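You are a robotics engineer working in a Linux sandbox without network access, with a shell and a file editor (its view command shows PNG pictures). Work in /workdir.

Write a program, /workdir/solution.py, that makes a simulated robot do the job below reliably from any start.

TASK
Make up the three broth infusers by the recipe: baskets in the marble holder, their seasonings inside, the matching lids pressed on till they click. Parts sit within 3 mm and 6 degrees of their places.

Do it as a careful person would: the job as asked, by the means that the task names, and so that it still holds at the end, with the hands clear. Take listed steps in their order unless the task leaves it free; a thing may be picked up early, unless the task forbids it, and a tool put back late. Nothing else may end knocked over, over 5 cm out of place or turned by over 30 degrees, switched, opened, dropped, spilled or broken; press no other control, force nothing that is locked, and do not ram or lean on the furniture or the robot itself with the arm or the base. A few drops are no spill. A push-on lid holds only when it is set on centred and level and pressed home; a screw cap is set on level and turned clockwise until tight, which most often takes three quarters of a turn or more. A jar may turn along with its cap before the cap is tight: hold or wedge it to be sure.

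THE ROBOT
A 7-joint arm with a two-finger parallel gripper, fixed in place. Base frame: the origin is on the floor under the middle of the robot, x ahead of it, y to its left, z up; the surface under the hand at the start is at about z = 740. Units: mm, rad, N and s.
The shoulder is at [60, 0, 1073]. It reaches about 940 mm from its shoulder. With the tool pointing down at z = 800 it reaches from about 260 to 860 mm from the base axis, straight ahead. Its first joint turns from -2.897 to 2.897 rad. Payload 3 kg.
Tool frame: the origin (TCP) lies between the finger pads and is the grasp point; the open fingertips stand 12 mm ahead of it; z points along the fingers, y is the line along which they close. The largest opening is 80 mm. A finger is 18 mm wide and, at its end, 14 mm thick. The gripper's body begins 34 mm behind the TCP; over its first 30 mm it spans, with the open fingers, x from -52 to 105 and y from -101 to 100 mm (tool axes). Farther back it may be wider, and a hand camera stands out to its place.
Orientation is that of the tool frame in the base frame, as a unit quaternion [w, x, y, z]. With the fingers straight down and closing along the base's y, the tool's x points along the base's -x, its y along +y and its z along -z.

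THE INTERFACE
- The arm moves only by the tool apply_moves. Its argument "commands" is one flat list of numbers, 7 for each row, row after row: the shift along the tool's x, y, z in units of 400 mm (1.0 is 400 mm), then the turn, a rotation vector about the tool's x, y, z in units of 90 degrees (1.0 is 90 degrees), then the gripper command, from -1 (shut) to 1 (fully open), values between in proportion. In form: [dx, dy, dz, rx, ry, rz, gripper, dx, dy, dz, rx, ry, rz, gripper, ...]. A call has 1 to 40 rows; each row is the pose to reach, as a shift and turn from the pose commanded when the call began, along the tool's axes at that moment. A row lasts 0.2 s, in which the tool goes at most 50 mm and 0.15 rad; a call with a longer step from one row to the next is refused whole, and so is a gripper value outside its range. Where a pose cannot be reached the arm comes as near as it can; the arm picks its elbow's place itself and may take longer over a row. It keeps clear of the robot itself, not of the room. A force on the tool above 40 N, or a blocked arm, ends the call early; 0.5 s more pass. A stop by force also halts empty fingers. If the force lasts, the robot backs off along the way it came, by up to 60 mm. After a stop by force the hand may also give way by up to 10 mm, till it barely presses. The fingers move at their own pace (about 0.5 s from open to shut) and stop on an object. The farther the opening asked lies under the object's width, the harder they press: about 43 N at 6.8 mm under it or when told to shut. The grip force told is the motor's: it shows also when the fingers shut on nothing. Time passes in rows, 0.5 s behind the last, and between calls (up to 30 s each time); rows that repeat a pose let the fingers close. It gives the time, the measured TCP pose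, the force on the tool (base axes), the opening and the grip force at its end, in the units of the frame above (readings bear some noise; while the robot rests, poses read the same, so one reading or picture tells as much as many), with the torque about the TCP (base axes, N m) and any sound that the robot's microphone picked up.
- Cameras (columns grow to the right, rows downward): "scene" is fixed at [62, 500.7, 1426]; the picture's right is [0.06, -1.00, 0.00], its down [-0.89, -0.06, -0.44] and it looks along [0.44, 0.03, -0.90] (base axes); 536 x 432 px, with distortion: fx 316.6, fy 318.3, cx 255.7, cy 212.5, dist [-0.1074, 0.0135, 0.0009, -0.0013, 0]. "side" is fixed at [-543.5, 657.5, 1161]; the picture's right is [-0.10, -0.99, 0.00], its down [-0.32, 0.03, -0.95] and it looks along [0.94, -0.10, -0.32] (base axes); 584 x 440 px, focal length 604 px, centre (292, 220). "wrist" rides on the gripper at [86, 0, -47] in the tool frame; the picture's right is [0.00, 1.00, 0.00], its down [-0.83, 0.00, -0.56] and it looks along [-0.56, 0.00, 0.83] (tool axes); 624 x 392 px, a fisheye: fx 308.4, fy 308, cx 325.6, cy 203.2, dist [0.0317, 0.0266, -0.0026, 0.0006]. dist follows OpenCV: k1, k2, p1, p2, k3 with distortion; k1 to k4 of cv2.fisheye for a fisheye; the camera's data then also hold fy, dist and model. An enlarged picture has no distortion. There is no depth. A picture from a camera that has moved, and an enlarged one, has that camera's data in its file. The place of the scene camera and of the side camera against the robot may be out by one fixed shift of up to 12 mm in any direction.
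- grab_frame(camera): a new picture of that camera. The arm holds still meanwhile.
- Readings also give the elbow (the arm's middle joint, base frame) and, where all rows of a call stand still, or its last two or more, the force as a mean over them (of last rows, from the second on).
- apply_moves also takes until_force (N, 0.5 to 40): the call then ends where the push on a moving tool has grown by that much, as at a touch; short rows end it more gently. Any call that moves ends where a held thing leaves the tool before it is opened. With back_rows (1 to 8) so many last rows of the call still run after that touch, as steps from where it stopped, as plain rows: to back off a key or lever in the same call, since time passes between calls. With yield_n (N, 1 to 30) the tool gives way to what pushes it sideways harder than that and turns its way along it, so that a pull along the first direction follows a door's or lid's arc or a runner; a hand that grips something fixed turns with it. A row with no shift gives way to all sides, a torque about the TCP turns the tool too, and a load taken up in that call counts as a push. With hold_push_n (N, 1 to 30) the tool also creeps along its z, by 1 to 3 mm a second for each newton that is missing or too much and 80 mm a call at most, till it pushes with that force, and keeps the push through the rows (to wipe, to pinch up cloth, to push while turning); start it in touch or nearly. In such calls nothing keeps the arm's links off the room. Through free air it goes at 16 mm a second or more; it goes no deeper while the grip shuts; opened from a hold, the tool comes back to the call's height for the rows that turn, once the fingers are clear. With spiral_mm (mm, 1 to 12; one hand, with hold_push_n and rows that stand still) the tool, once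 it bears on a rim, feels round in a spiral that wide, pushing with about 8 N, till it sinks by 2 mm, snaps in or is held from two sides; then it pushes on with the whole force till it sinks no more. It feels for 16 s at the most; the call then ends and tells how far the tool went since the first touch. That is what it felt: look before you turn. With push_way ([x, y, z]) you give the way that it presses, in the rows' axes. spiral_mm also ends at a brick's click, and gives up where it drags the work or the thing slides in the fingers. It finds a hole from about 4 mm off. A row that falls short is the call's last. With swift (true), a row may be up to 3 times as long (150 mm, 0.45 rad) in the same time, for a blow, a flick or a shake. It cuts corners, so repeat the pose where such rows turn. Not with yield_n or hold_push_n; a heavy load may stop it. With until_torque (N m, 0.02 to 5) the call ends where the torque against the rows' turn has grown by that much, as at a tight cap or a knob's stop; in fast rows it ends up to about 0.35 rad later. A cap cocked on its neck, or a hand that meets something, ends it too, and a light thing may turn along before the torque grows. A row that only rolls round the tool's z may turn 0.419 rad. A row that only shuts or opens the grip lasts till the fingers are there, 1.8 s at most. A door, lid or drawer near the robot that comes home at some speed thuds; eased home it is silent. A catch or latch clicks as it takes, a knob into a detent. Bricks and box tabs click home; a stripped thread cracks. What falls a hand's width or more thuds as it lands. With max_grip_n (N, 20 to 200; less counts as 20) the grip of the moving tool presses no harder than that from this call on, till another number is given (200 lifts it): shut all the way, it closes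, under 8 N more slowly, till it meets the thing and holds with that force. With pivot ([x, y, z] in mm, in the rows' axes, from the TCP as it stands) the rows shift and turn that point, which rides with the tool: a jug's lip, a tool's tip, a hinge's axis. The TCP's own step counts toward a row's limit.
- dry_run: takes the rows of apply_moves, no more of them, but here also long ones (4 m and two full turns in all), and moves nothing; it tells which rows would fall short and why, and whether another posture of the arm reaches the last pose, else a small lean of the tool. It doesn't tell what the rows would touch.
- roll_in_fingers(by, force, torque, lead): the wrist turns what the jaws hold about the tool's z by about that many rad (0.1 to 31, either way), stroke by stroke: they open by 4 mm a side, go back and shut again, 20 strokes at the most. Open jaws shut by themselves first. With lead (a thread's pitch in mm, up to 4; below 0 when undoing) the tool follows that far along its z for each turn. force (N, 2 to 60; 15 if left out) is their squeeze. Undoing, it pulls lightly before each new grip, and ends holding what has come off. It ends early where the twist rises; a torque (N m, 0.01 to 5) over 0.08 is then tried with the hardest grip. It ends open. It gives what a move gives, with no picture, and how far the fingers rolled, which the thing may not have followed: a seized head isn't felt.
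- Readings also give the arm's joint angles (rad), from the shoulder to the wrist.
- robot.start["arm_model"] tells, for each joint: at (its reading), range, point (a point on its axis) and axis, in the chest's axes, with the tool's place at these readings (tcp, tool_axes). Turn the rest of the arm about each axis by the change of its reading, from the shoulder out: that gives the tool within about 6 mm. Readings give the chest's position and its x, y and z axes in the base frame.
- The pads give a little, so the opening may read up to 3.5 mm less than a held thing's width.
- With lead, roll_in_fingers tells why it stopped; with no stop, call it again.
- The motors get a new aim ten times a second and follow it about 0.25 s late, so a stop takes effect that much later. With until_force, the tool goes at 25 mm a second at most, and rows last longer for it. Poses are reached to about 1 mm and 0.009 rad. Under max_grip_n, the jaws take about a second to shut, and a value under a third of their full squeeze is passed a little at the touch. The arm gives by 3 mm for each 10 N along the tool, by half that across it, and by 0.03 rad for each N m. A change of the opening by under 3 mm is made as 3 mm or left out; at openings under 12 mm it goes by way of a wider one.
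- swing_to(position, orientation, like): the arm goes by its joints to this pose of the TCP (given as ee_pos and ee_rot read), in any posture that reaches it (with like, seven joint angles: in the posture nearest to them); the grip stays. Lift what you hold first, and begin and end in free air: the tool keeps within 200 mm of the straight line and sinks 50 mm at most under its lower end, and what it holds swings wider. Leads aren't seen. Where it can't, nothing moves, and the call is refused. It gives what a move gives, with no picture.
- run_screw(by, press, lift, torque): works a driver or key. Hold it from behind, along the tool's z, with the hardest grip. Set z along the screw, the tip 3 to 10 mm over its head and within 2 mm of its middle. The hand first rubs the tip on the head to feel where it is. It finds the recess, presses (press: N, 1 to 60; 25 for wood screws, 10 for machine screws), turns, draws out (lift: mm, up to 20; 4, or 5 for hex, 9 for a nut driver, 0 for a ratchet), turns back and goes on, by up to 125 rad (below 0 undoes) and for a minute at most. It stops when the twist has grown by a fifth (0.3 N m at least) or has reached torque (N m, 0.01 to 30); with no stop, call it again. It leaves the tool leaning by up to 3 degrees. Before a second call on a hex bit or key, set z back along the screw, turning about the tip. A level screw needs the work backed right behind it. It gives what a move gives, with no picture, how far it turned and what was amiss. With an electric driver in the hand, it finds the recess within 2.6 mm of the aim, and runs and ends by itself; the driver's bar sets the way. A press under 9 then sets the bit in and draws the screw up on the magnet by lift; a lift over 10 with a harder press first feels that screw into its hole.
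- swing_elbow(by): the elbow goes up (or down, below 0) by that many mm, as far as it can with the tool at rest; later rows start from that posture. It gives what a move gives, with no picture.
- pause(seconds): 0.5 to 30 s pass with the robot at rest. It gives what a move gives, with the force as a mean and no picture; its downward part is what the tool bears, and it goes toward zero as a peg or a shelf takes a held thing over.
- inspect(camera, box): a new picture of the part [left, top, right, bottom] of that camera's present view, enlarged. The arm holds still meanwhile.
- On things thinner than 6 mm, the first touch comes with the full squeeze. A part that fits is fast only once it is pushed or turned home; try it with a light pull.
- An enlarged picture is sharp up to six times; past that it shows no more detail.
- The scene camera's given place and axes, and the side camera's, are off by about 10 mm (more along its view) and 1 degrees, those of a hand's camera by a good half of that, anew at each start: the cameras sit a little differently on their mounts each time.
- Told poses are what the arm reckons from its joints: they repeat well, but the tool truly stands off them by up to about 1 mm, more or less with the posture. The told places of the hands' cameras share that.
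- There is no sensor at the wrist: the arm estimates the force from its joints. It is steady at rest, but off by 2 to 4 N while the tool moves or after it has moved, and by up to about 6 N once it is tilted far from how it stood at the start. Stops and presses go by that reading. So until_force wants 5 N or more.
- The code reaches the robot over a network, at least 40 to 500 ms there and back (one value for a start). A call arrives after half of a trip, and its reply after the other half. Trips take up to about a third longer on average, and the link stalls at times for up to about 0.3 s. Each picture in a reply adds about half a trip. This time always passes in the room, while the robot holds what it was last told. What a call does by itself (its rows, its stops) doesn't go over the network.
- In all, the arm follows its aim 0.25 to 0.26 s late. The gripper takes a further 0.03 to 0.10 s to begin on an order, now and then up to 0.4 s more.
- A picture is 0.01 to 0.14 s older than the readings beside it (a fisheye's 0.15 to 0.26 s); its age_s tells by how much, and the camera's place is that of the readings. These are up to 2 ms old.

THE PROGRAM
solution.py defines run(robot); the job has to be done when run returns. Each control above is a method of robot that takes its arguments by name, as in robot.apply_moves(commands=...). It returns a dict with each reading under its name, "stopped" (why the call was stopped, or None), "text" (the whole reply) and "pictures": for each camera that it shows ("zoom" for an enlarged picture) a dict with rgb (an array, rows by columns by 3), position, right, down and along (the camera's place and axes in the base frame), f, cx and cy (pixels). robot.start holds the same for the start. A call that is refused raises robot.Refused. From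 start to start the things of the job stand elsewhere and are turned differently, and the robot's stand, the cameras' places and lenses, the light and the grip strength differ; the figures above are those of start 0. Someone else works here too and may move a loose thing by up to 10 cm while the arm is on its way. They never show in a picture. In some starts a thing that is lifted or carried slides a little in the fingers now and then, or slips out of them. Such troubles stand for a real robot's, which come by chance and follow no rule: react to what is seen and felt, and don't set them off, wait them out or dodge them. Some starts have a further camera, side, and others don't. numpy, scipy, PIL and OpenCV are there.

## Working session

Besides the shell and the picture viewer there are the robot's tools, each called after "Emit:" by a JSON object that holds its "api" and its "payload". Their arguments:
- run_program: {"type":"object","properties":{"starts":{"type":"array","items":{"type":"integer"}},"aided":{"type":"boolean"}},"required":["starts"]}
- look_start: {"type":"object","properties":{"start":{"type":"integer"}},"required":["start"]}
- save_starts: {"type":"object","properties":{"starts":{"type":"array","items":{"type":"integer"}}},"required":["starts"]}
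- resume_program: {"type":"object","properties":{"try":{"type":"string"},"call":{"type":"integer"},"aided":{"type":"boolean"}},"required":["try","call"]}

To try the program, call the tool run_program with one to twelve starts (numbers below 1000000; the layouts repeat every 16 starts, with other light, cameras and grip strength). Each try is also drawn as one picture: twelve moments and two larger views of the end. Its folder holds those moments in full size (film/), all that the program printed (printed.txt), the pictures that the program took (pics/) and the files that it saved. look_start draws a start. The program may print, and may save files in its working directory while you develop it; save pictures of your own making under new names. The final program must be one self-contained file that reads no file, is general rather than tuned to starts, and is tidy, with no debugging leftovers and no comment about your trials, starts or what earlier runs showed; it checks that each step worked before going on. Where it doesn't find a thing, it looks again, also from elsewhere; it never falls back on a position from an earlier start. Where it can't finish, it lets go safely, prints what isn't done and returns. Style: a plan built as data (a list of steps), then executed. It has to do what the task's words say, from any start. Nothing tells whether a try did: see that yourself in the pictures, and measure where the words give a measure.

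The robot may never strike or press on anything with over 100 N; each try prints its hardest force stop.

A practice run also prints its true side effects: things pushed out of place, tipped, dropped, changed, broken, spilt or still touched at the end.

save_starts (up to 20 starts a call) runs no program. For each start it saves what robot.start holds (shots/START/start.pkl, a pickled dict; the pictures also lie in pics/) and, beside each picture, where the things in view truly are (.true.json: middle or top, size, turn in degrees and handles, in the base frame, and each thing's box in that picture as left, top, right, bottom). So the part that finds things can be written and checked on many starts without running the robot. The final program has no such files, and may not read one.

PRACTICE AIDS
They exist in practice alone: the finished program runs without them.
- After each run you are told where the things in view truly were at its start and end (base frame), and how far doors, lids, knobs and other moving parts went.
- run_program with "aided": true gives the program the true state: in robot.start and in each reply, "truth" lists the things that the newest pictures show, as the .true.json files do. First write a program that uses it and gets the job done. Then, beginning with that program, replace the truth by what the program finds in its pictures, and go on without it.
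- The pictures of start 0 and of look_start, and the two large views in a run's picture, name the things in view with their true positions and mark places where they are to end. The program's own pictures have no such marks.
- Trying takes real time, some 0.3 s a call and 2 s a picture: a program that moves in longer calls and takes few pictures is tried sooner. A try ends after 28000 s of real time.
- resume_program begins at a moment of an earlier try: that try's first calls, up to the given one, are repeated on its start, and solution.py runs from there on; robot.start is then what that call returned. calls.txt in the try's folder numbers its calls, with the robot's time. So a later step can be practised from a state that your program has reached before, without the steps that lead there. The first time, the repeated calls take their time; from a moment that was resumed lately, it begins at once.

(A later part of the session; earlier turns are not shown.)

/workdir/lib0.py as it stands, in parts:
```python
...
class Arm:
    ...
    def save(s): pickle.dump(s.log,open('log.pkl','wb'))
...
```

Emit:
{"api": "run_program", "payload": {"starts": [100,101,102,103,104,105,106,107,108,109,110,111]}}

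```text
start 100: the program ran to its end; ended at 519 s after 282 calls; force stops 0; side effects: none; picture: runs/066_start100/film.png
truly, at the start (base frame, mm): yellow infuser basket middle [586.0, 431.0, 767.0], turned -38.0 degrees; bouillon cube middle [240.0, 855.0, 759.0], turned -73.0 degrees; ginger chunk middle [225.0, 772.0, 760.0], turned -60.0 degrees; lime chunk middle [211.0, 688.0, 761.0], turned -47.0 degrees; spring onion chunk middle [93.0, 752.0, 760.0], turned -34.0 degrees; red infuser basket middle [638.0, 498.0, 767.0], turned -32.0 degrees; bouillon cube middle [275.0, 806.0, 759.0], turned -71.0 degrees; small peeled clove middle [142.0, 786.0, 760.0], turned -58.0 degrees; lemongrass chunk middle [162.0, 654.0, 759.0], turned -45.0 degrees; red cherry pepper middle [260.0, 723.0, 760.0], turned -32.0 degrees; green infuser basket middle [448.0, 330.0, 767.0], turned -23.0 degrees; bouillon cube middle [309.0, 757.0, 759.0], turned -69.0 degrees; carrot chunk middle [176.0, 737.0, 759.0], turned -56.0 degrees; mushroom cap middle [127.0, 703.0, 760.0], turned -43.0 degrees; small shallot middle [191.0, 821.0, 760.0], turned -80.0 degrees; yellow infuser lid middle [764.0, 447.0, 755.0], turned -31.0 degrees
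truly, at the end (base frame, mm): yellow infuser basket middle [370.0, 656.0, 777.0], turned -38.0 degrees; bouillon cube middle [383.0, 657.0, 761.0], turned -155.0 degrees; ginger chunk middle [376.0, 673.0, 763.0], turned 127.0 degrees; lime chunk middle [362.0, 658.0, 763.0], turned -54.0 degrees; spring onion chunk middle [365.0, 639.0, 764.0], turned -49.0 degrees; red infuser basket middle [435.0, 591.0, 777.0], turned -33.0 degrees; bouillon cube middle [449.0, 594.0, 761.0], turned -134.0 degrees; small peeled clove middle [441.0, 610.0, 766.0], turned 105.0 degrees; lemongrass chunk middle [424.0, 591.0, 761.0], turned -133.0 degrees; red cherry pepper middle [439.0, 578.0, 762.0], turned 26.0 degrees; green infuser basket middle [500.0, 526.0, 777.0], turned -23.0 degrees; bouillon cube middle [516.0, 529.0, 761.0], turned -146.0 degrees; carrot chunk middle [509.0, 514.0, 776.0], turned 50.0 degrees; mushroom cap middle [491.0, 539.0, 764.0], turned 102.0 degrees; small shallot middle [497.0, 518.0, 762.0], turned -153.0 degrees; yellow infuser lid middle [370.0, 656.0, 813.0], turned -30.0 degrees

start 101: the program ran to its end; ended at 573 s after 279 calls; force stops 0; side effects: none; picture: runs/066_start101/film.png
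truly, at the start (base frame, mm): yellow infuser basket middle [561.0, 446.0, 767.0], turned -43.0 degrees; bouillon cube middle [186.0, 835.0, 759.0], turned -59.0 degrees; ginger chunk middle [192.0, 750.0, 760.0], turned -46.0 degrees; lime chunk middle [198.0, 666.0, 761.0], turned -33.0 degrees; spring onion chunk middle [68.0, 699.0, 760.0], turned -20.0 degrees; red infuser basket middle [651.0, 503.0, 767.0], turned -19.0 degrees; bouillon cube middle [231.0, 796.0, 759.0], turned -57.0 degrees; small peeled clove middle [108.0, 744.0, 760.0], turned -44.0 degrees; lemongrass chunk middle [159.0, 620.0, 759.0], turned -31.0 degrees; red cherry pepper middle [238.0, 711.0, 760.0], turned -18.0 degrees; green infuser basket middle [454.0, 385.0, 767.0], turned -16.0 degrees; bouillon cube middle [277.0, 756.0, 759.0], turned -55.0 degrees; carrot chunk middle [153.0, 705.0, 759.0], turned -42.0 degrees; mushroom cap middle [114.0, 660.0, 760.0], turned -29.0 degrees; small shallot middle [147.0, 789.0, 760.0], turned -66.0 degrees; yellow infuser lid middle [775.0, 513.0, 755.0], turned -64.0 degrees
truly, at the end (base frame, mm): yellow infuser basket middle [370.0, 657.0, 777.0], turned -39.0 degrees; bouillon cube middle [381.0, 660.0, 761.0], turned -71.0 degrees; ginger chunk middle [365.0, 673.0, 763.0], turned 23.0 degrees; lime chunk middle [358.0, 656.0, 763.0], turned -32.0 degrees; spring onion chunk middle [369.0, 640.0, 764.0], turned -51.0 degrees; red infuser basket middle [435.0, 592.0, 777.0], turned -18.0 degrees; bouillon cube middle [451.0, 590.0, 761.0], turned -49.0 degrees; small peeled clove middle [442.0, 605.0, 762.0], turned 41.0 degrees; lemongrass chunk middle [420.0, 599.0, 762.0], turned 66.0 degrees; red cherry pepper middle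 [439.0, 575.0, 763.0], turned -14.0 degrees; green infuser basket middle [501.0, 526.0, 777.0], turned -16.0 degrees; bouillon cube middle [516.0, 528.0, 761.0], turned -56.0 degrees; carrot chunk middle [505.0, 513.0, 766.0], turned 29.0 degrees; mushroom cap middle [501.0, 543.0, 763.0], turned -34.0 degrees; small shallot middle [486.0, 516.0, 761.0], turned -42.0 degrees; yellow infuser lid middle [370.0, 657.0, 813.0], turned -77.0 degrees

start 102: the program ran to its end; ended at 533 s after 282 calls; force stops 0; side effects: none; picture: runs/066_start102/film.png
truly, at the start (base frame, mm): yellow infuser basket middle [581.0, 429.0, 767.0], turned -56.0 degrees; bouillon cube middle [222.0, 834.0, 759.0], turned -64.0 degrees; ginger chunk middle [221.0, 749.0, 760.0], turned -51.0 degrees; lime chunk middle [220.0, 664.0, 761.0], turned -38.0 degrees; spring onion chunk middle [93.0, 709.0, 760.0], turned -25.0 degrees; red infuser basket middle [660.0, 528.0, 767.0], turned -35.0 degrees; bouillon cube middle [264.0, 791.0, 759.0], turned -62.0 degrees; small peeled clove middle [136.0, 751.0, 760.0], turned -49.0 degrees; lemongrass chunk middle [176.0, 623.0, 759.0], turned -36.0 degrees; red cherry pepper middle [263.0, 706.0, 760.0], turned -23.0 degrees; green infuser basket middle [383.0, 414.0, 767.0], turned -50.0 degrees; bouillon cube middle [306.0, 748.0, 759.0], turned -60.0 degrees; carrot chunk middle [178.0, 707.0, 759.0], turned -47.0 degrees; mushroom cap middle [135.0, 666.0, 760.0], turned -34.0 degrees; small shallot middle [179.0, 792.0, 760.0], turned -71.0 degrees; yellow infuser lid middle [768.0, 494.0, 755.0], turned -35.0 degrees
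truly, at the end (base frame, mm): yellow infuser basket middle [371.0, 656.0, 777.0], turned -50.0 degrees; bouillon cube middle [380.0, 655.0, 761.0], turned -45.0 degrees; ginger chunk middle [372.0, 674.0, 765.0], turned 17.0 degrees; lime chunk middle [361.0, 659.0, 763.0], turned -42.0 degrees; spring onion chunk middle [365.0, 639.0, 764.0], turned -27.0 degrees; red infuser basket middle [436.0, 591.0, 777.0], turned -20.0 degrees; bouillon cube middle [446.0, 592.0, 761.0], turned -71.0 degrees; small peeled clove middle [446.0, 576.0, 761.0], turned -156.0 degrees; lemongrass chunk middle [433.0, 606.0, 765.0], turned -1.0 degrees; red cherry pepper middle [419.0, 587.0, 761.0], turned 134.0 degrees; green infuser basket middle [501.0, 526.0, 777.0], turned -65.0 degrees; bouillon cube middle [511.0, 525.0, 761.0], turned -77.0 degrees; carrot chunk middle [499.0, 542.0, 764.0], turned 22.0 degrees; mushroom cap middle [497.0, 509.0, 766.0], turned -72.0 degrees; small shallot middle [485.0, 525.0, 762.0], turned -56.0 degrees; yellow infuser lid middle [371.0, 656.0, 813.0], turned -28.0 degrees

start 103: the program ran to its end; ended at 593 s after 278 calls; force stops 0; side effects: none; picture: runs/066_start103/film.png
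truly, at the start (base frame, mm): yellow infuser basket middle [585.0, 428.0, 767.0], turned -44.0 degrees; bouillon cube middle [221.0, 829.0, 759.0], turned -69.0 degrees; ginger chunk middle [212.0, 745.0, 760.0], turned -56.0 degrees; lime chunk middle [204.0, 660.0, 761.0], turned -43.0 degrees; spring onion chunk middle [81.0, 715.0, 760.0], turned -30.0 degrees; red infuser basket middle [681.0, 537.0, 767.0], turned -35.0 degrees; bouillon cube middle [259.0, 782.0, 759.0], turned -67.0 degrees; small peeled clove middle [128.0, 753.0, 760.0], turned -54.0 degrees; lemongrass chunk middle [157.0, 622.0, 759.0], turned -41.0 degrees; red cherry pepper middle [250.0, 698.0, 760.0], turned -28.0 degrees; green infuser basket middle [433.0, 318.0, 767.0], turned -39.0 degrees; bouillon cube middle [297.0, 736.0, 759.0], turned -65.0 degrees; carrot chunk middle [166.0, 706.0, 759.0], turned -52.0 degrees; mushroom cap middle [119.0, 669.0, 760.0], turned -39.0 degrees; small shallot middle [174.0, 791.0, 760.0], turned -76.0 degrees; yellow infuser lid middle [739.0, 471.0, 755.0], turned -42.0 degrees
truly, at the end (base frame, mm): yellow infuser basket middle [371.0, 657.0, 777.0], turned -44.0 degrees; bouillon cube middle [385.0, 657.0, 761.0], turned -145.0 degrees; ginger chunk middle [379.0, 669.0, 775.0], turned -114.0 degrees; lime chunk middle [365.0, 669.0, 759.0], turned -9.0 degrees; spring onion chunk middle [364.0, 640.0, 764.0], turned -57.0 degrees; red infuser basket middle [436.0, 591.0, 777.0], turned -65.0 degrees; bouillon cube middle [450.0, 592.0, 761.0], turned -54.0 degrees; small peeled clove middle [443.0, 605.0, 765.0], turned -96.0 degrees; lemongrass chunk middle [427.0, 595.0, 761.0], turned 35.0 degrees; red cherry pepper middle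 [436.0, 580.0, 763.0], turned 26.0 degrees; green infuser basket middle [501.0, 526.0, 777.0], turned -40.0 degrees; bouillon cube middle [511.0, 524.0, 761.0], turned -146.0 degrees; carrot chunk middle [490.0, 536.0, 766.0], turned -45.0 degrees; mushroom cap middle [507.0, 542.0, 763.0], turned -46.0 degrees; small shallot middle [486.0, 516.0, 762.0], turned -51.0 degrees; yellow infuser lid middle [371.0, 657.0, 813.0], turned -42.0 degrees

start 104: the program ran to its end; ended at 533 s after 281 calls; force stops 0; side effects: none; picture: runs/066_start104/film.png
truly, at the start (base frame, mm): yellow infuser basket middle [584.0, 434.0, 767.0], turned -51.0 degrees; bouillon cube middle [212.0, 840.0, 759.0], turned -59.0 degrees; ginger chunk middle [217.0, 756.0, 760.0], turned -46.0 degrees; lime chunk middle [223.0, 671.0, 761.0], turned -33.0 degrees; spring onion chunk middle [93.0, 705.0, 760.0], turned -20.0 degrees; red infuser basket middle [695.0, 565.0, 767.0], turned -41.0 degrees; bouillon cube middle [257.0, 800.0, 759.0], turned -57.0 degrees; small peeled clove middle [133.0, 750.0, 760.0], turned -44.0 degrees; lemongrass chunk middle [183.0, 626.0, 759.0], turned -31.0 degrees; red cherry pepper middle [262.0, 716.0, 760.0], turned -18.0 degrees; green infuser basket middle [369.0, 379.0, 767.0], turned -49.0 degrees; bouillon cube middle [302.0, 761.0, 759.0], turned -55.0 degrees; carrot chunk middle [178.0, 710.0, 759.0], turned -42.0 degrees; mushroom cap middle [138.0, 665.0, 760.0], turned -29.0 degrees; small shallot middle [172.0, 795.0, 760.0], turned -66.0 degrees; yellow infuser lid middle [756.0, 434.0, 755.0], turned -14.0 degrees
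truly, at the end (base frame, mm): yellow infuser basket middle [371.0, 657.0, 777.0], turned -51.0 degrees; bouillon cube middle [385.0, 660.0, 761.0], turned -175.0 degrees; ginger chunk middle [369.0, 658.0, 772.0], turned -105.0 degrees; lime chunk middle [362.0, 667.0, 759.0], turned 68.0 degrees; spring onion chunk middle [366.0, 640.0, 764.0], turned -62.0 degrees; red infuser basket middle [436.0, 592.0, 777.0], turned -71.0 degrees; bouillon cube middle [447.0, 593.0, 761.0], turned -55.0 degrees; small peeled clove middle [452.0, 583.0, 776.0], turned 44.0 degrees; lemongrass chunk middle [428.0, 608.0, 765.0], turned -36.0 degrees; red cherry pepper middle [419.0, 591.0, 763.0], turned 122.0 degrees; green infuser basket middle [500.0, 527.0, 777.0], turned -50.0 degrees; bouillon cube middle [511.0, 527.0, 761.0], turned -54.0 degrees; carrot chunk middle [504.0, 540.0, 772.0], turned -41.0 degrees; mushroom cap middle [486.0, 537.0, 764.0], turned 80.0 degrees; small shallot middle [497.0, 513.0, 763.0], turned -144.0 degrees; yellow infuser lid middle [371.0, 657.0, 813.0], turned -15.0 degrees

start 105: the program ran to its end; ended at 574 s after 294 calls; force stops 0; side effects: none; picture: runs/066_start105/film.png
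truly, at the start (base frame, mm): yellow infuser basket middle [580.0, 448.0, 767.0], turned -51.0 degrees; bouillon cube middle [204.0, 835.0, 759.0], turned -64.0 degrees; ginger chunk middle [203.0, 750.0, 760.0], turned -51.0 degrees; lime chunk middle [202.0, 665.0, 761.0], turned -38.0 degrees; spring onion chunk middle [75.0, 709.0, 760.0], turned -25.0 degrees; red infuser basket middle [623.0, 592.0, 767.0], turned -17.0 degrees; bouillon cube middle [246.0, 792.0, 759.0], turned -62.0 degrees; small peeled clove middle [118.0, 751.0, 760.0], turned -49.0 degrees; lemongrass chunk middle [159.0, 623.0, 759.0], turned -36.0 degrees; red cherry pepper middle [245.0, 707.0, 760.0], turned -23.0 degrees; green infuser basket middle [447.0, 313.0, 767.0], turned -10.0 degrees; bouillon cube middle [288.0, 749.0, 759.0], turned -60.0 degrees; carrot chunk middle [160.0, 708.0, 759.0], turned -47.0 degrees; mushroom cap middle [117.0, 666.0, 760.0], turned -34.0 degrees; small shallot middle [161.0, 793.0, 760.0], turned -71.0 degrees; yellow infuser lid middle [714.0, 466.0, 755.0], turned -74.0 degrees
truly, at the end (base frame, mm): yellow infuser basket middle [371.0, 657.0, 777.0], turned -80.0 degrees; bouillon cube middle [377.0, 671.0, 761.0], turned -152.0 degrees; ginger chunk middle [359.0, 670.0, 771.0], turned -130.0 degrees; lime chunk middle [359.0, 656.0, 763.0], turned -47.0 degrees; spring onion chunk middle [374.0, 643.0, 762.0], turned 48.0 degrees; red infuser basket middle [436.0, 592.0, 777.0], turned -16.0 degrees; bouillon cube middle [447.0, 592.0, 761.0], turned -50.0 degrees; small peeled clove middle [442.0, 607.0, 765.0], turned -87.0 degrees; lemongrass chunk middle [422.0, 600.0, 762.0], turned 62.0 degrees; red cherry pepper middle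 [430.0, 575.0, 764.0], turned -81.0 degrees; green infuser basket middle [501.0, 526.0, 777.0], turned -9.0 degrees; bouillon cube middle [509.0, 525.0, 761.0], turned -74.0 degrees; carrot chunk middle [504.0, 541.0, 775.0], turned -41.0 degrees; mushroom cap middle [491.0, 513.0, 764.0], turned -60.0 degrees; small shallot middle [489.0, 535.0, 762.0], turned -72.0 degrees; yellow infuser lid middle [371.0, 657.0, 813.0], turned -74.0 degrees

start 106: the program ran to its end; ended at 639 s after 286 calls; force stops 0; side effects: none; picture: runs/066_start106/film.png
truly, at the start (base frame, mm): yellow infuser basket middle [581.0, 457.0, 767.0], turned -50.0 degrees; bouillon cube middle [182.0, 838.0, 759.0], turned -59.0 degrees; ginger chunk middle [187.0, 753.0, 760.0], turned -46.0 degrees; lime chunk middle [192.0, 668.0, 761.0], turned -33.0 degrees; spring onion chunk middle [63.0, 702.0, 760.0], turned -20.0 degrees; red infuser basket middle [668.0, 590.0, 767.0], turned -25.0 degrees; bouillon cube middle [227.0, 798.0, 759.0], turned -57.0 degrees; small peeled clove middle [102.0, 747.0, 760.0], turned -44.0 degrees; lemongrass chunk middle [153.0, 623.0, 759.0], turned -31.0 degrees; red cherry pepper middle [232.0, 713.0, 760.0], turned -18.0 degrees; green infuser basket middle [406.0, 433.0, 767.0], turned -16.0 degrees; bouillon cube middle [272.0, 758.0, 759.0], turned -55.0 degrees; carrot chunk middle [147.0, 708.0, 759.0], turned -42.0 degrees; mushroom cap middle [108.0, 663.0, 760.0], turned -29.0 degrees; small shallot middle [142.0, 793.0, 760.0], turned -66.0 degrees; yellow infuser lid middle [712.0, 432.0, 755.0], turned -57.0 degrees
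truly, at the end (base frame, mm): yellow infuser basket middle [371.0, 657.0, 777.0], turned -52.0 degrees; bouillon cube middle [383.0, 656.0, 761.0], turned -107.0 degrees; ginger chunk middle [371.0, 670.0, 762.0], turned 40.0 degrees; lime chunk middle [358.0, 657.0, 763.0], turned -37.0 degrees; spring onion chunk middle [366.0, 639.0, 764.0], turned -23.0 degrees; red infuser basket middle [435.0, 591.0, 777.0], turned -25.0 degrees; bouillon cube middle [448.0, 592.0, 761.0], turned -41.0 degrees; small peeled clove middle [441.0, 606.0, 763.0], turned 71.0 degrees; lemongrass chunk middle [421.0, 600.0, 762.0], turned 61.0 degrees; red cherry pepper middle [439.0, 577.0, 764.0], turned 13.0 degrees; green infuser basket middle [500.0, 526.0, 777.0], turned -17.0 degrees; bouillon cube middle [515.0, 531.0, 761.0], turned -68.0 degrees; carrot chunk middle [502.0, 541.0, 773.0], turned -52.0 degrees; mushroom cap middle [483.0, 533.0, 764.0], turned 74.0 degrees; small shallot middle [500.0, 516.0, 762.0], turned -144.0 degrees; yellow infuser lid middle [371.0, 657.0, 813.0], turned -57.0 degrees

start 107: the program ran to its end; ended at 560 s after 282 calls; force stops 0; side effects: none; picture: runs/066_start107/film.png
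truly, at the start (base frame, mm): yellow infuser basket middle [575.0, 439.0, 767.0], turned -27.0 degrees; bouillon cube middle [130.0, 827.0, 759.0], turned -46.0 degrees; ginger chunk middle [155.0, 746.0, 760.0], turned -33.0 degrees; lime chunk middle [180.0, 665.0, 761.0], turned -20.0 degrees; spring onion chunk middle [45.0, 668.0, 760.0], turned -7.0 degrees; red infuser basket middle [673.0, 613.0, 767.0], turned -27.0 degrees; bouillon cube middle [183.0, 799.0, 759.0], turned -44.0 degrees; small peeled clove middle [74.0, 721.0, 760.0], turned -31.0 degrees; lemongrass chunk middle [151.0, 612.0, 759.0], turned -18.0 degrees; red cherry pepper middle [208.0, 718.0, 760.0], turned -5.0 degrees; green infuser basket middle [430.0, 389.0, 767.0], turned -28.0 degrees; bouillon cube middle [236.0, 770.0, 759.0], turned -42.0 degrees; carrot chunk middle [127.0, 693.0, 759.0], turned -29.0 degrees; mushroom cap middle [98.0, 640.0, 760.0], turned -16.0 degrees; small shallot middle [102.0, 774.0, 760.0], turned -53.0 degrees; yellow infuser lid middle [749.0, 475.0, 755.0], turned -29.0 degrees
truly, at the end (base frame, mm): yellow infuser basket middle [371.0, 657.0, 777.0], turned -11.0 degrees; bouillon cube middle [382.0, 653.0, 761.0], turned -61.0 degrees; ginger chunk middle [367.0, 673.0, 765.0], turned -172.0 degrees; lime chunk middle [360.0, 658.0, 763.0], turned -36.0 degrees; spring onion chunk middle [366.0, 639.0, 764.0], turned -57.0 degrees; red infuser basket middle [436.0, 592.0, 777.0], turned -130.0 degrees; bouillon cube middle [449.0, 590.0, 761.0], turned -48.0 degrees; small peeled clove middle [441.0, 603.0, 763.0], turned -101.0 degrees; lemongrass chunk middle [421.0, 599.0, 762.0], turned 64.0 degrees; red cherry pepper middle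 [437.0, 579.0, 764.0], turned 15.0 degrees; green infuser basket middle [501.0, 527.0, 777.0], turned -28.0 degrees; bouillon cube middle [509.0, 531.0, 761.0], turned -45.0 degrees; carrot chunk middle [491.0, 540.0, 764.0], turned -146.0 degrees; mushroom cap middle [486.0, 517.0, 764.0], turned -69.0 degrees; small shallot middle [509.0, 512.0, 762.0], turned -6.0 degrees; yellow infuser lid middle [371.0, 657.0, 813.0], turned -29.0 degrees

start 108: the program ran to its end; ended at 503 s after 281 calls; force stops 0; side effects: none; picture: runs/066_start108/film.png
truly, at the start (base frame, mm): yellow infuser basket middle [566.0, 451.0, 767.0], turned -43.0 degrees; bouillon cube middle [163.0, 839.0, 759.0], turned -59.0 degrees; ginger chunk middle [170.0, 755.0, 760.0], turned -46.0 degrees; lime chunk middle [176.0, 670.0, 761.0], turned -33.0 degrees; spring onion chunk middle [46.0, 703.0, 760.0], turned -20.0 degrees; red infuser basket middle [703.0, 563.0, 767.0], turned -51.0 degrees; bouillon cube middle [209.0, 800.0, 759.0], turned -57.0 degrees; small peeled clove middle [85.0, 748.0, 760.0], turned -44.0 degrees; lemongrass chunk middle [137.0, 624.0, 759.0], turned -31.0 degrees; red cherry pepper middle [215.0, 715.0, 760.0], turned -18.0 degrees; green infuser basket middle [458.0, 362.0, 767.0], turned -62.0 degrees; bouillon cube middle [254.0, 761.0, 759.0], turned -55.0 degrees; carrot chunk middle [130.0, 709.0, 759.0], turned -42.0 degrees; mushroom cap middle [91.0, 663.0, 760.0], turned -29.0 degrees; small shallot middle [124.0, 793.0, 760.0], turned -66.0 degrees; yellow infuser lid middle [763.0, 468.0, 755.0], turned -12.0 degrees
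truly, at the end (base frame, mm): yellow infuser basket middle [370.0, 657.0, 777.0], turned -43.0 degrees; bouillon cube middle [381.0, 657.0, 761.0], turned -173.0 degrees; ginger chunk middle [385.0, 654.0, 777.0], turned -124.0 degrees; lime chunk middle [362.0, 666.0, 759.0], turned 16.0 degrees; spring onion chunk middle [364.0, 640.0, 764.0], turned -75.0 degrees; red infuser basket middle [436.0, 592.0, 777.0], turned -81.0 degrees; bouillon cube middle [450.0, 591.0, 761.0], turned -49.0 degrees; small peeled clove middle [441.0, 604.0, 765.0], turned 29.0 degrees; lemongrass chunk middle [421.0, 599.0, 762.0], turned 65.0 degrees; red cherry pepper middle [437.0, 579.0, 763.0], turned 7.0 degrees; green infuser basket middle [501.0, 526.0, 777.0], turned -63.0 degrees; bouillon cube middle [512.0, 526.0, 761.0], turned -56.0 degrees; carrot chunk middle [497.0, 540.0, 764.0], turned 95.0 degrees; mushroom cap middle [502.0, 509.0, 763.0], turned 90.0 degrees; small shallot middle [482.0, 526.0, 761.0], turned -111.0 degrees; yellow infuser lid middle [370.0, 657.0, 813.0], turned -12.0 degrees

start 109: the program ran to its end; ended at 591 s after 297 calls; force stops 0; side effects: none; picture: runs/066_start109/film.png
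truly, at the start (base frame, mm): yellow infuser basket middle [568.0, 440.0, 767.0], turned -42.0 degrees; bouillon cube middle [226.0, 854.0, 759.0], turned -78.0 degrees; ginger chunk middle [205.0, 772.0, 760.0], turned -65.0 degrees; lime chunk middle [183.0, 690.0, 761.0], turned -52.0 degrees; spring onion chunk middle [71.0, 763.0, 760.0], turned -39.0 degrees; red infuser basket middle [637.0, 488.0, 767.0], turned -52.0 degrees; bouillon cube middle [256.0, 802.0, 759.0], turned -76.0 degrees; small peeled clove middle [123.0, 793.0, 760.0], turned -63.0 degrees; lemongrass chunk middle [131.0, 659.0, 759.0], turned -50.0 degrees; red cherry pepper middle [235.0, 720.0, 760.0], turned -37.0 degrees; green infuser basket middle [527.0, 373.0, 767.0], turned -44.0 degrees; bouillon cube middle [287.0, 750.0, 759.0], turned -74.0 degrees; carrot chunk middle [153.0, 741.0, 759.0], turned -61.0 degrees; mushroom cap middle [101.0, 711.0, 760.0], turned -48.0 degrees; small shallot middle [174.0, 823.0, 760.0], turned -85.0 degrees; yellow infuser lid middle [741.0, 555.0, 755.0], turned -65.0 degrees
truly, at the end (base frame, mm): yellow infuser basket middle [370.0, 656.0, 777.0], turned -41.0 degrees; bouillon cube middle [386.0, 656.0, 761.0], turned -155.0 degrees; ginger chunk middle [368.0, 660.0, 772.0], turned -108.0 degrees; lime chunk middle [367.0, 670.0, 759.0], turned 24.0 degrees; spring onion chunk middle [362.0, 641.0, 764.0], turned -61.0 degrees; red infuser basket middle [436.0, 592.0, 777.0], turned -45.0 degrees; bouillon cube middle [447.0, 592.0, 761.0], turned -135.0 degrees; small peeled clove middle [438.0, 604.0, 764.0], turned -124.0 degrees; lemongrass chunk middle [424.0, 590.0, 761.0], turned -141.0 degrees; red cherry pepper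 middle [434.0, 574.0, 763.0], turned -82.0 degrees; green infuser basket middle [501.0, 526.0, 777.0], turned -41.0 degrees; bouillon cube middle [514.0, 526.0, 761.0], turned -58.0 degrees; carrot chunk middle [499.0, 540.0, 764.0], turned -154.0 degrees; mushroom cap middle [504.0, 510.0, 763.0], turned 119.0 degrees; small shallot middle [482.0, 529.0, 762.0], turned -112.0 degrees; yellow infuser lid middle [370.0, 656.0, 813.0], turned -150.0 degrees
Could not seat the basket of the green infuser: stopped in row 4: the held thing left the tool; the commanded pose is now the measured one.

start 110: the program ran to its end; ended at 570 s after 287 calls; force stops 0; side effects: none; picture: runs/066_start110/film.png
truly, at the start (base frame, mm): yellow infuser basket middle [728.0, -88.0, 767.0], turned -110.0 degrees; bouillon cube middle [769.0, 481.0, 759.0], turned -111.0 degrees; ginger chunk middle [706.0, 424.0, 760.0], turned -98.0 degrees; lime chunk middle [643.0, 367.0, 761.0], turned -85.0 degrees; spring onion chunk middle [589.0, 490.0, 760.0], turned -72.0 degrees; red infuser basket middle [814.0, -97.0, 767.0], turned -87.0 degrees; bouillon cube middle [766.0, 421.0, 759.0], turned -109.0 degrees; small peeled clove middle [649.0, 487.0, 760.0], turned -96.0 degrees; lemongrass chunk middle [583.0, 371.0, 759.0], turned -83.0 degrees; red cherry pepper middle [702.0, 364.0, 760.0], turned -70.0 degrees; green infuser basket middle [526.0, -6.0, 767.0], turned -100.0 degrees; bouillon cube middle [762.0, 361.0, 759.0], turned -107.0 degrees; carrot chunk middle [646.0, 427.0, 759.0], turned -94.0 degrees; mushroom cap middle [586.0, 431.0, 760.0], turned -81.0 degrees; small shallot middle [709.0, 484.0, 760.0], turned -118.0 degrees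; yellow infuser lid middle [905.0, -110.0, 755.0], turned -82.0 degrees
truly, at the end (base frame, mm): yellow infuser basket middle [726.0, 201.0, 777.0], turned -110.0 degrees; bouillon cube middle [734.0, 194.0, 761.0], turned -76.0 degrees; ginger chunk middle [732.0, 206.0, 776.0], turned -175.0 degrees; lime chunk middle [730.0, 214.0, 759.0], turned -5.0 degrees; spring onion chunk middle [709.0, 196.0, 764.0], turned -75.0 degrees; red infuser basket middle [727.0, 110.0, 777.0], turned -87.0 degrees; bouillon cube middle [733.0, 102.0, 761.0], turned -115.0 degrees; small peeled clove middle [745.0, 112.0, 766.0], turned 161.0 degrees; lemongrass chunk middle [730.0, 126.0, 765.0], turned -15.0 degrees; red cherry pepper middle [711.0, 119.0, 762.0], turned 95.0 degrees; green infuser basket middle [727.0, 18.0, 777.0], turned -104.0 degrees; bouillon cube middle [733.0, 11.0, 761.0], turned -96.0 degrees; carrot chunk middle [723.0, 4.0, 778.0], turned 16.0 degrees; mushroom cap middle [729.0, 33.0, 764.0], turned 69.0 degrees; small shallot middle [715.0, 10.0, 762.0], turned -114.0 degrees; yellow infuser lid middle [726.0, 201.0, 813.0], turned 8.0 degrees

start 111: the program ran to its end; ended at 602 s after 281 calls; force stops 0; side effects: none; picture: runs/066_start111/film.png
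truly, at the start (base frame, mm): yellow infuser basket middle [716.0, -92.0, 767.0], turned -78.0 degrees; bouillon cube middle [785.0, 449.0, 759.0], turned -103.0 degrees; ginger chunk middle [730.0, 385.0, 760.0], turned -90.0 degrees; lime chunk middle [675.0, 320.0, 761.0], turned -77.0 degrees; spring onion chunk middle [606.0, 435.0, 760.0], turned -64.0 degrees; red infuser basket middle [864.0, -63.0, 767.0], turned -117.0 degrees; bouillon cube middle [790.0, 389.0, 759.0], turned -101.0 degrees; small peeled clove middle [665.0, 439.0, 760.0], turned -88.0 degrees; lemongrass chunk middle [615.0, 315.0, 759.0], turned -75.0 degrees; red cherry pepper middle [735.0, 325.0, 760.0], turned -62.0 degrees; green infuser basket middle [556.0, -85.0, 767.0], turned -96.0 degrees; bouillon cube middle [795.0, 330.0, 759.0], turned -99.0 degrees; carrot chunk middle [670.0, 380.0, 759.0], turned -86.0 degrees; mushroom cap middle [611.0, 375.0, 760.0], turned -73.0 degrees; small shallot middle [725.0, 444.0, 760.0], turned -110.0 degrees; yellow infuser lid middle [843.0, -212.0, 755.0], turned -67.0 degrees
truly, at the end (base frame, mm): yellow infuser basket middle [726.0, 203.0, 777.0], turned -77.0 degrees; bouillon cube middle [736.0, 192.0, 761.0], turned -157.0 degrees; ginger chunk middle [734.0, 189.0, 776.0], turned -169.0 degrees; lime chunk middle [729.0, 215.0, 759.0], turned -2.0 degrees; spring onion chunk middle [715.0, 193.0, 764.0], turned -82.0 degrees; red infuser basket middle [726.0, 111.0, 777.0], turned -133.0 degrees; bouillon cube middle [735.0, 103.0, 761.0], turned -99.0 degrees; small peeled clove middle [743.0, 119.0, 765.0], turned 122.0 degrees; lemongrass chunk middle [728.0, 123.0, 765.0], turned -26.0 degrees; red cherry pepper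 middle [711.0, 117.0, 762.0], turned 115.0 degrees; green infuser basket middle [727.0, 18.0, 777.0], turned -96.0 degrees; bouillon cube middle [732.0, 11.0, 761.0], turned -100.0 degrees; carrot chunk middle [734.0, 31.0, 764.0], turned 153.0 degrees; mushroom cap middle [714.0, 8.0, 763.0], turned 51.0 degrees; small shallot middle [715.0, 32.0, 762.0], turned -139.0 degrees; yellow infuser lid middle [726.0, 203.0, 813.0], turned -67.0 degrees
```

```bash
cd /workdir && ls runs/066_start100 runs/066_start100/film | head -40; for s in $(seq 100 111); do echo "== $s: $(cat runs/066_start$s/printed.txt | head -5)"; done; ls runs/066_start100/pics | tail -4
```

```text
runs/066_start100:
calls.txt
film
film.png
pics
printed.txt
solution.py

runs/066_start100/film:
00_0s.png
01_28s.png
02_60s.png
03_85s.png
04_109s.png
05_138s.png
06_178s.png
07_225s.png
08_280s.png
09_350s.png
10_435s.png
11_519s.png
== 100: 
== 101: 
== 102: 
== 103: 
== 104: 
== 105: 
== 106: 
== 107: 
== 108: 
== 109: Could not seat the basket of the green infuser: stopped in row 4: the held thing left the tool; the commanded pose is now the measured one.
== 110: 
== 111: 
311_wrist.json
311_wrist.png
323_wrist.json
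323_wrist.png
```

View /workdir/runs/066_start109/film.png

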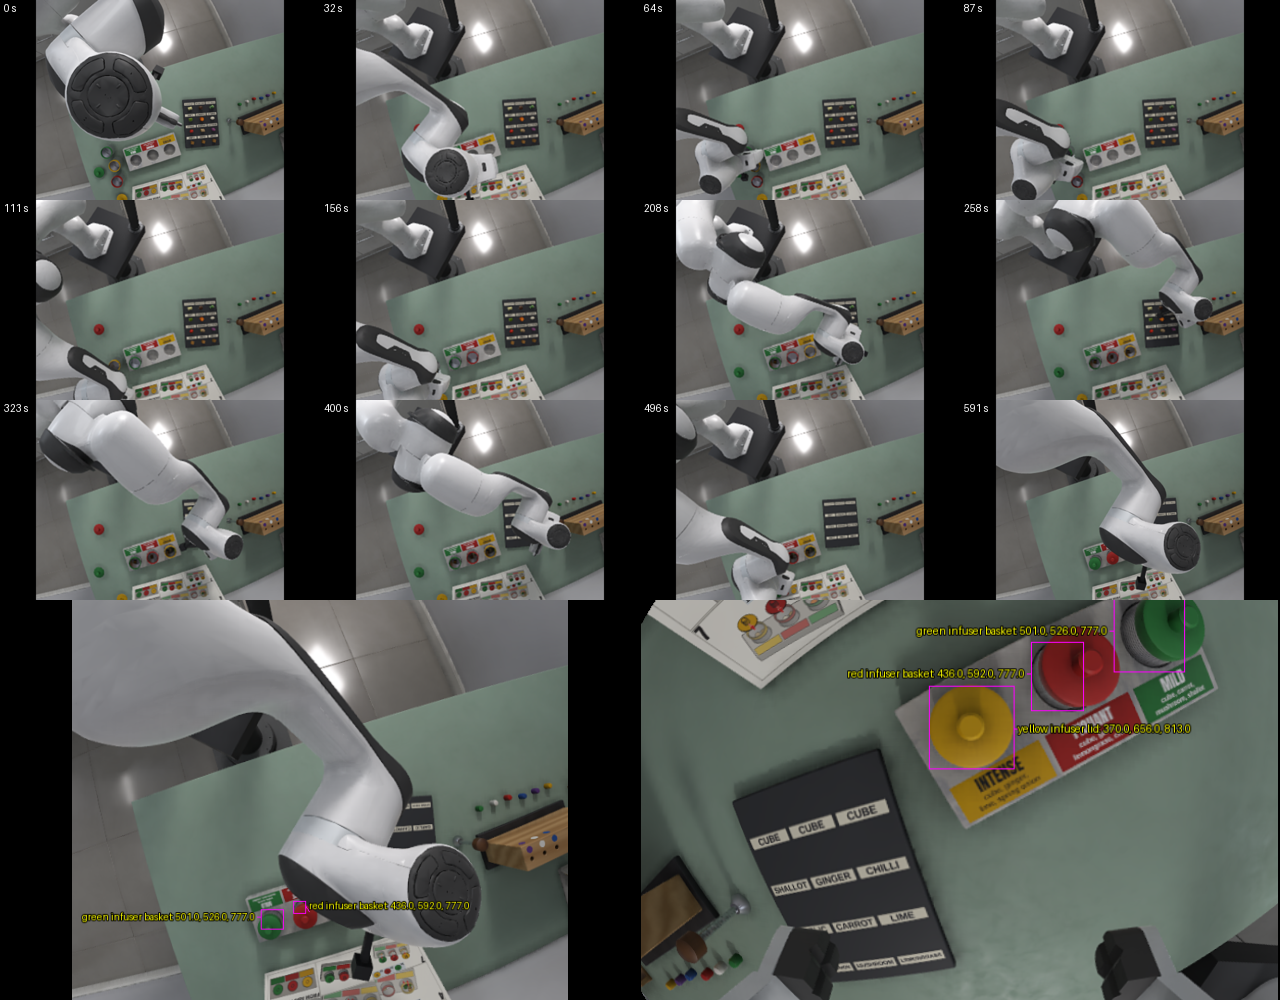

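```bash
cd /workdir; tail -5 runs/066_start109/calls.txt; cat > sheet.py <<'EOF'
import sys, glob
from PIL import Image, ImageDraw
run, out, starts = sys.argv[1], sys.argv[2], sys.argv[3:]
W,H=480,300
sheet=Image.new('RGB',(W*3,H*((len(starts)+2)//3)))
for k,s in enumerate(starts):
    im=Image.open(f'runs/{run}_start{s}/film.png').convert('RGB').crop((640,600,1280,1000)).resize((W,H),Image.LANCZOS)
    ImageDraw.Draw(im).text((6,H-14),s,fill=(255,255,255))
    sheet.paste(im,(k%3*W,k//3*H))
sheet.save(out)
EOF
python sheet.py 066 ends_066.png $(seq 100 111)
```

```text
293 585.8 s apply_moves
294 588.8 s apply_moves
295 589.0 s grab_frame
296 589.9 s apply_moves
297 590.9 s apply_moves
```

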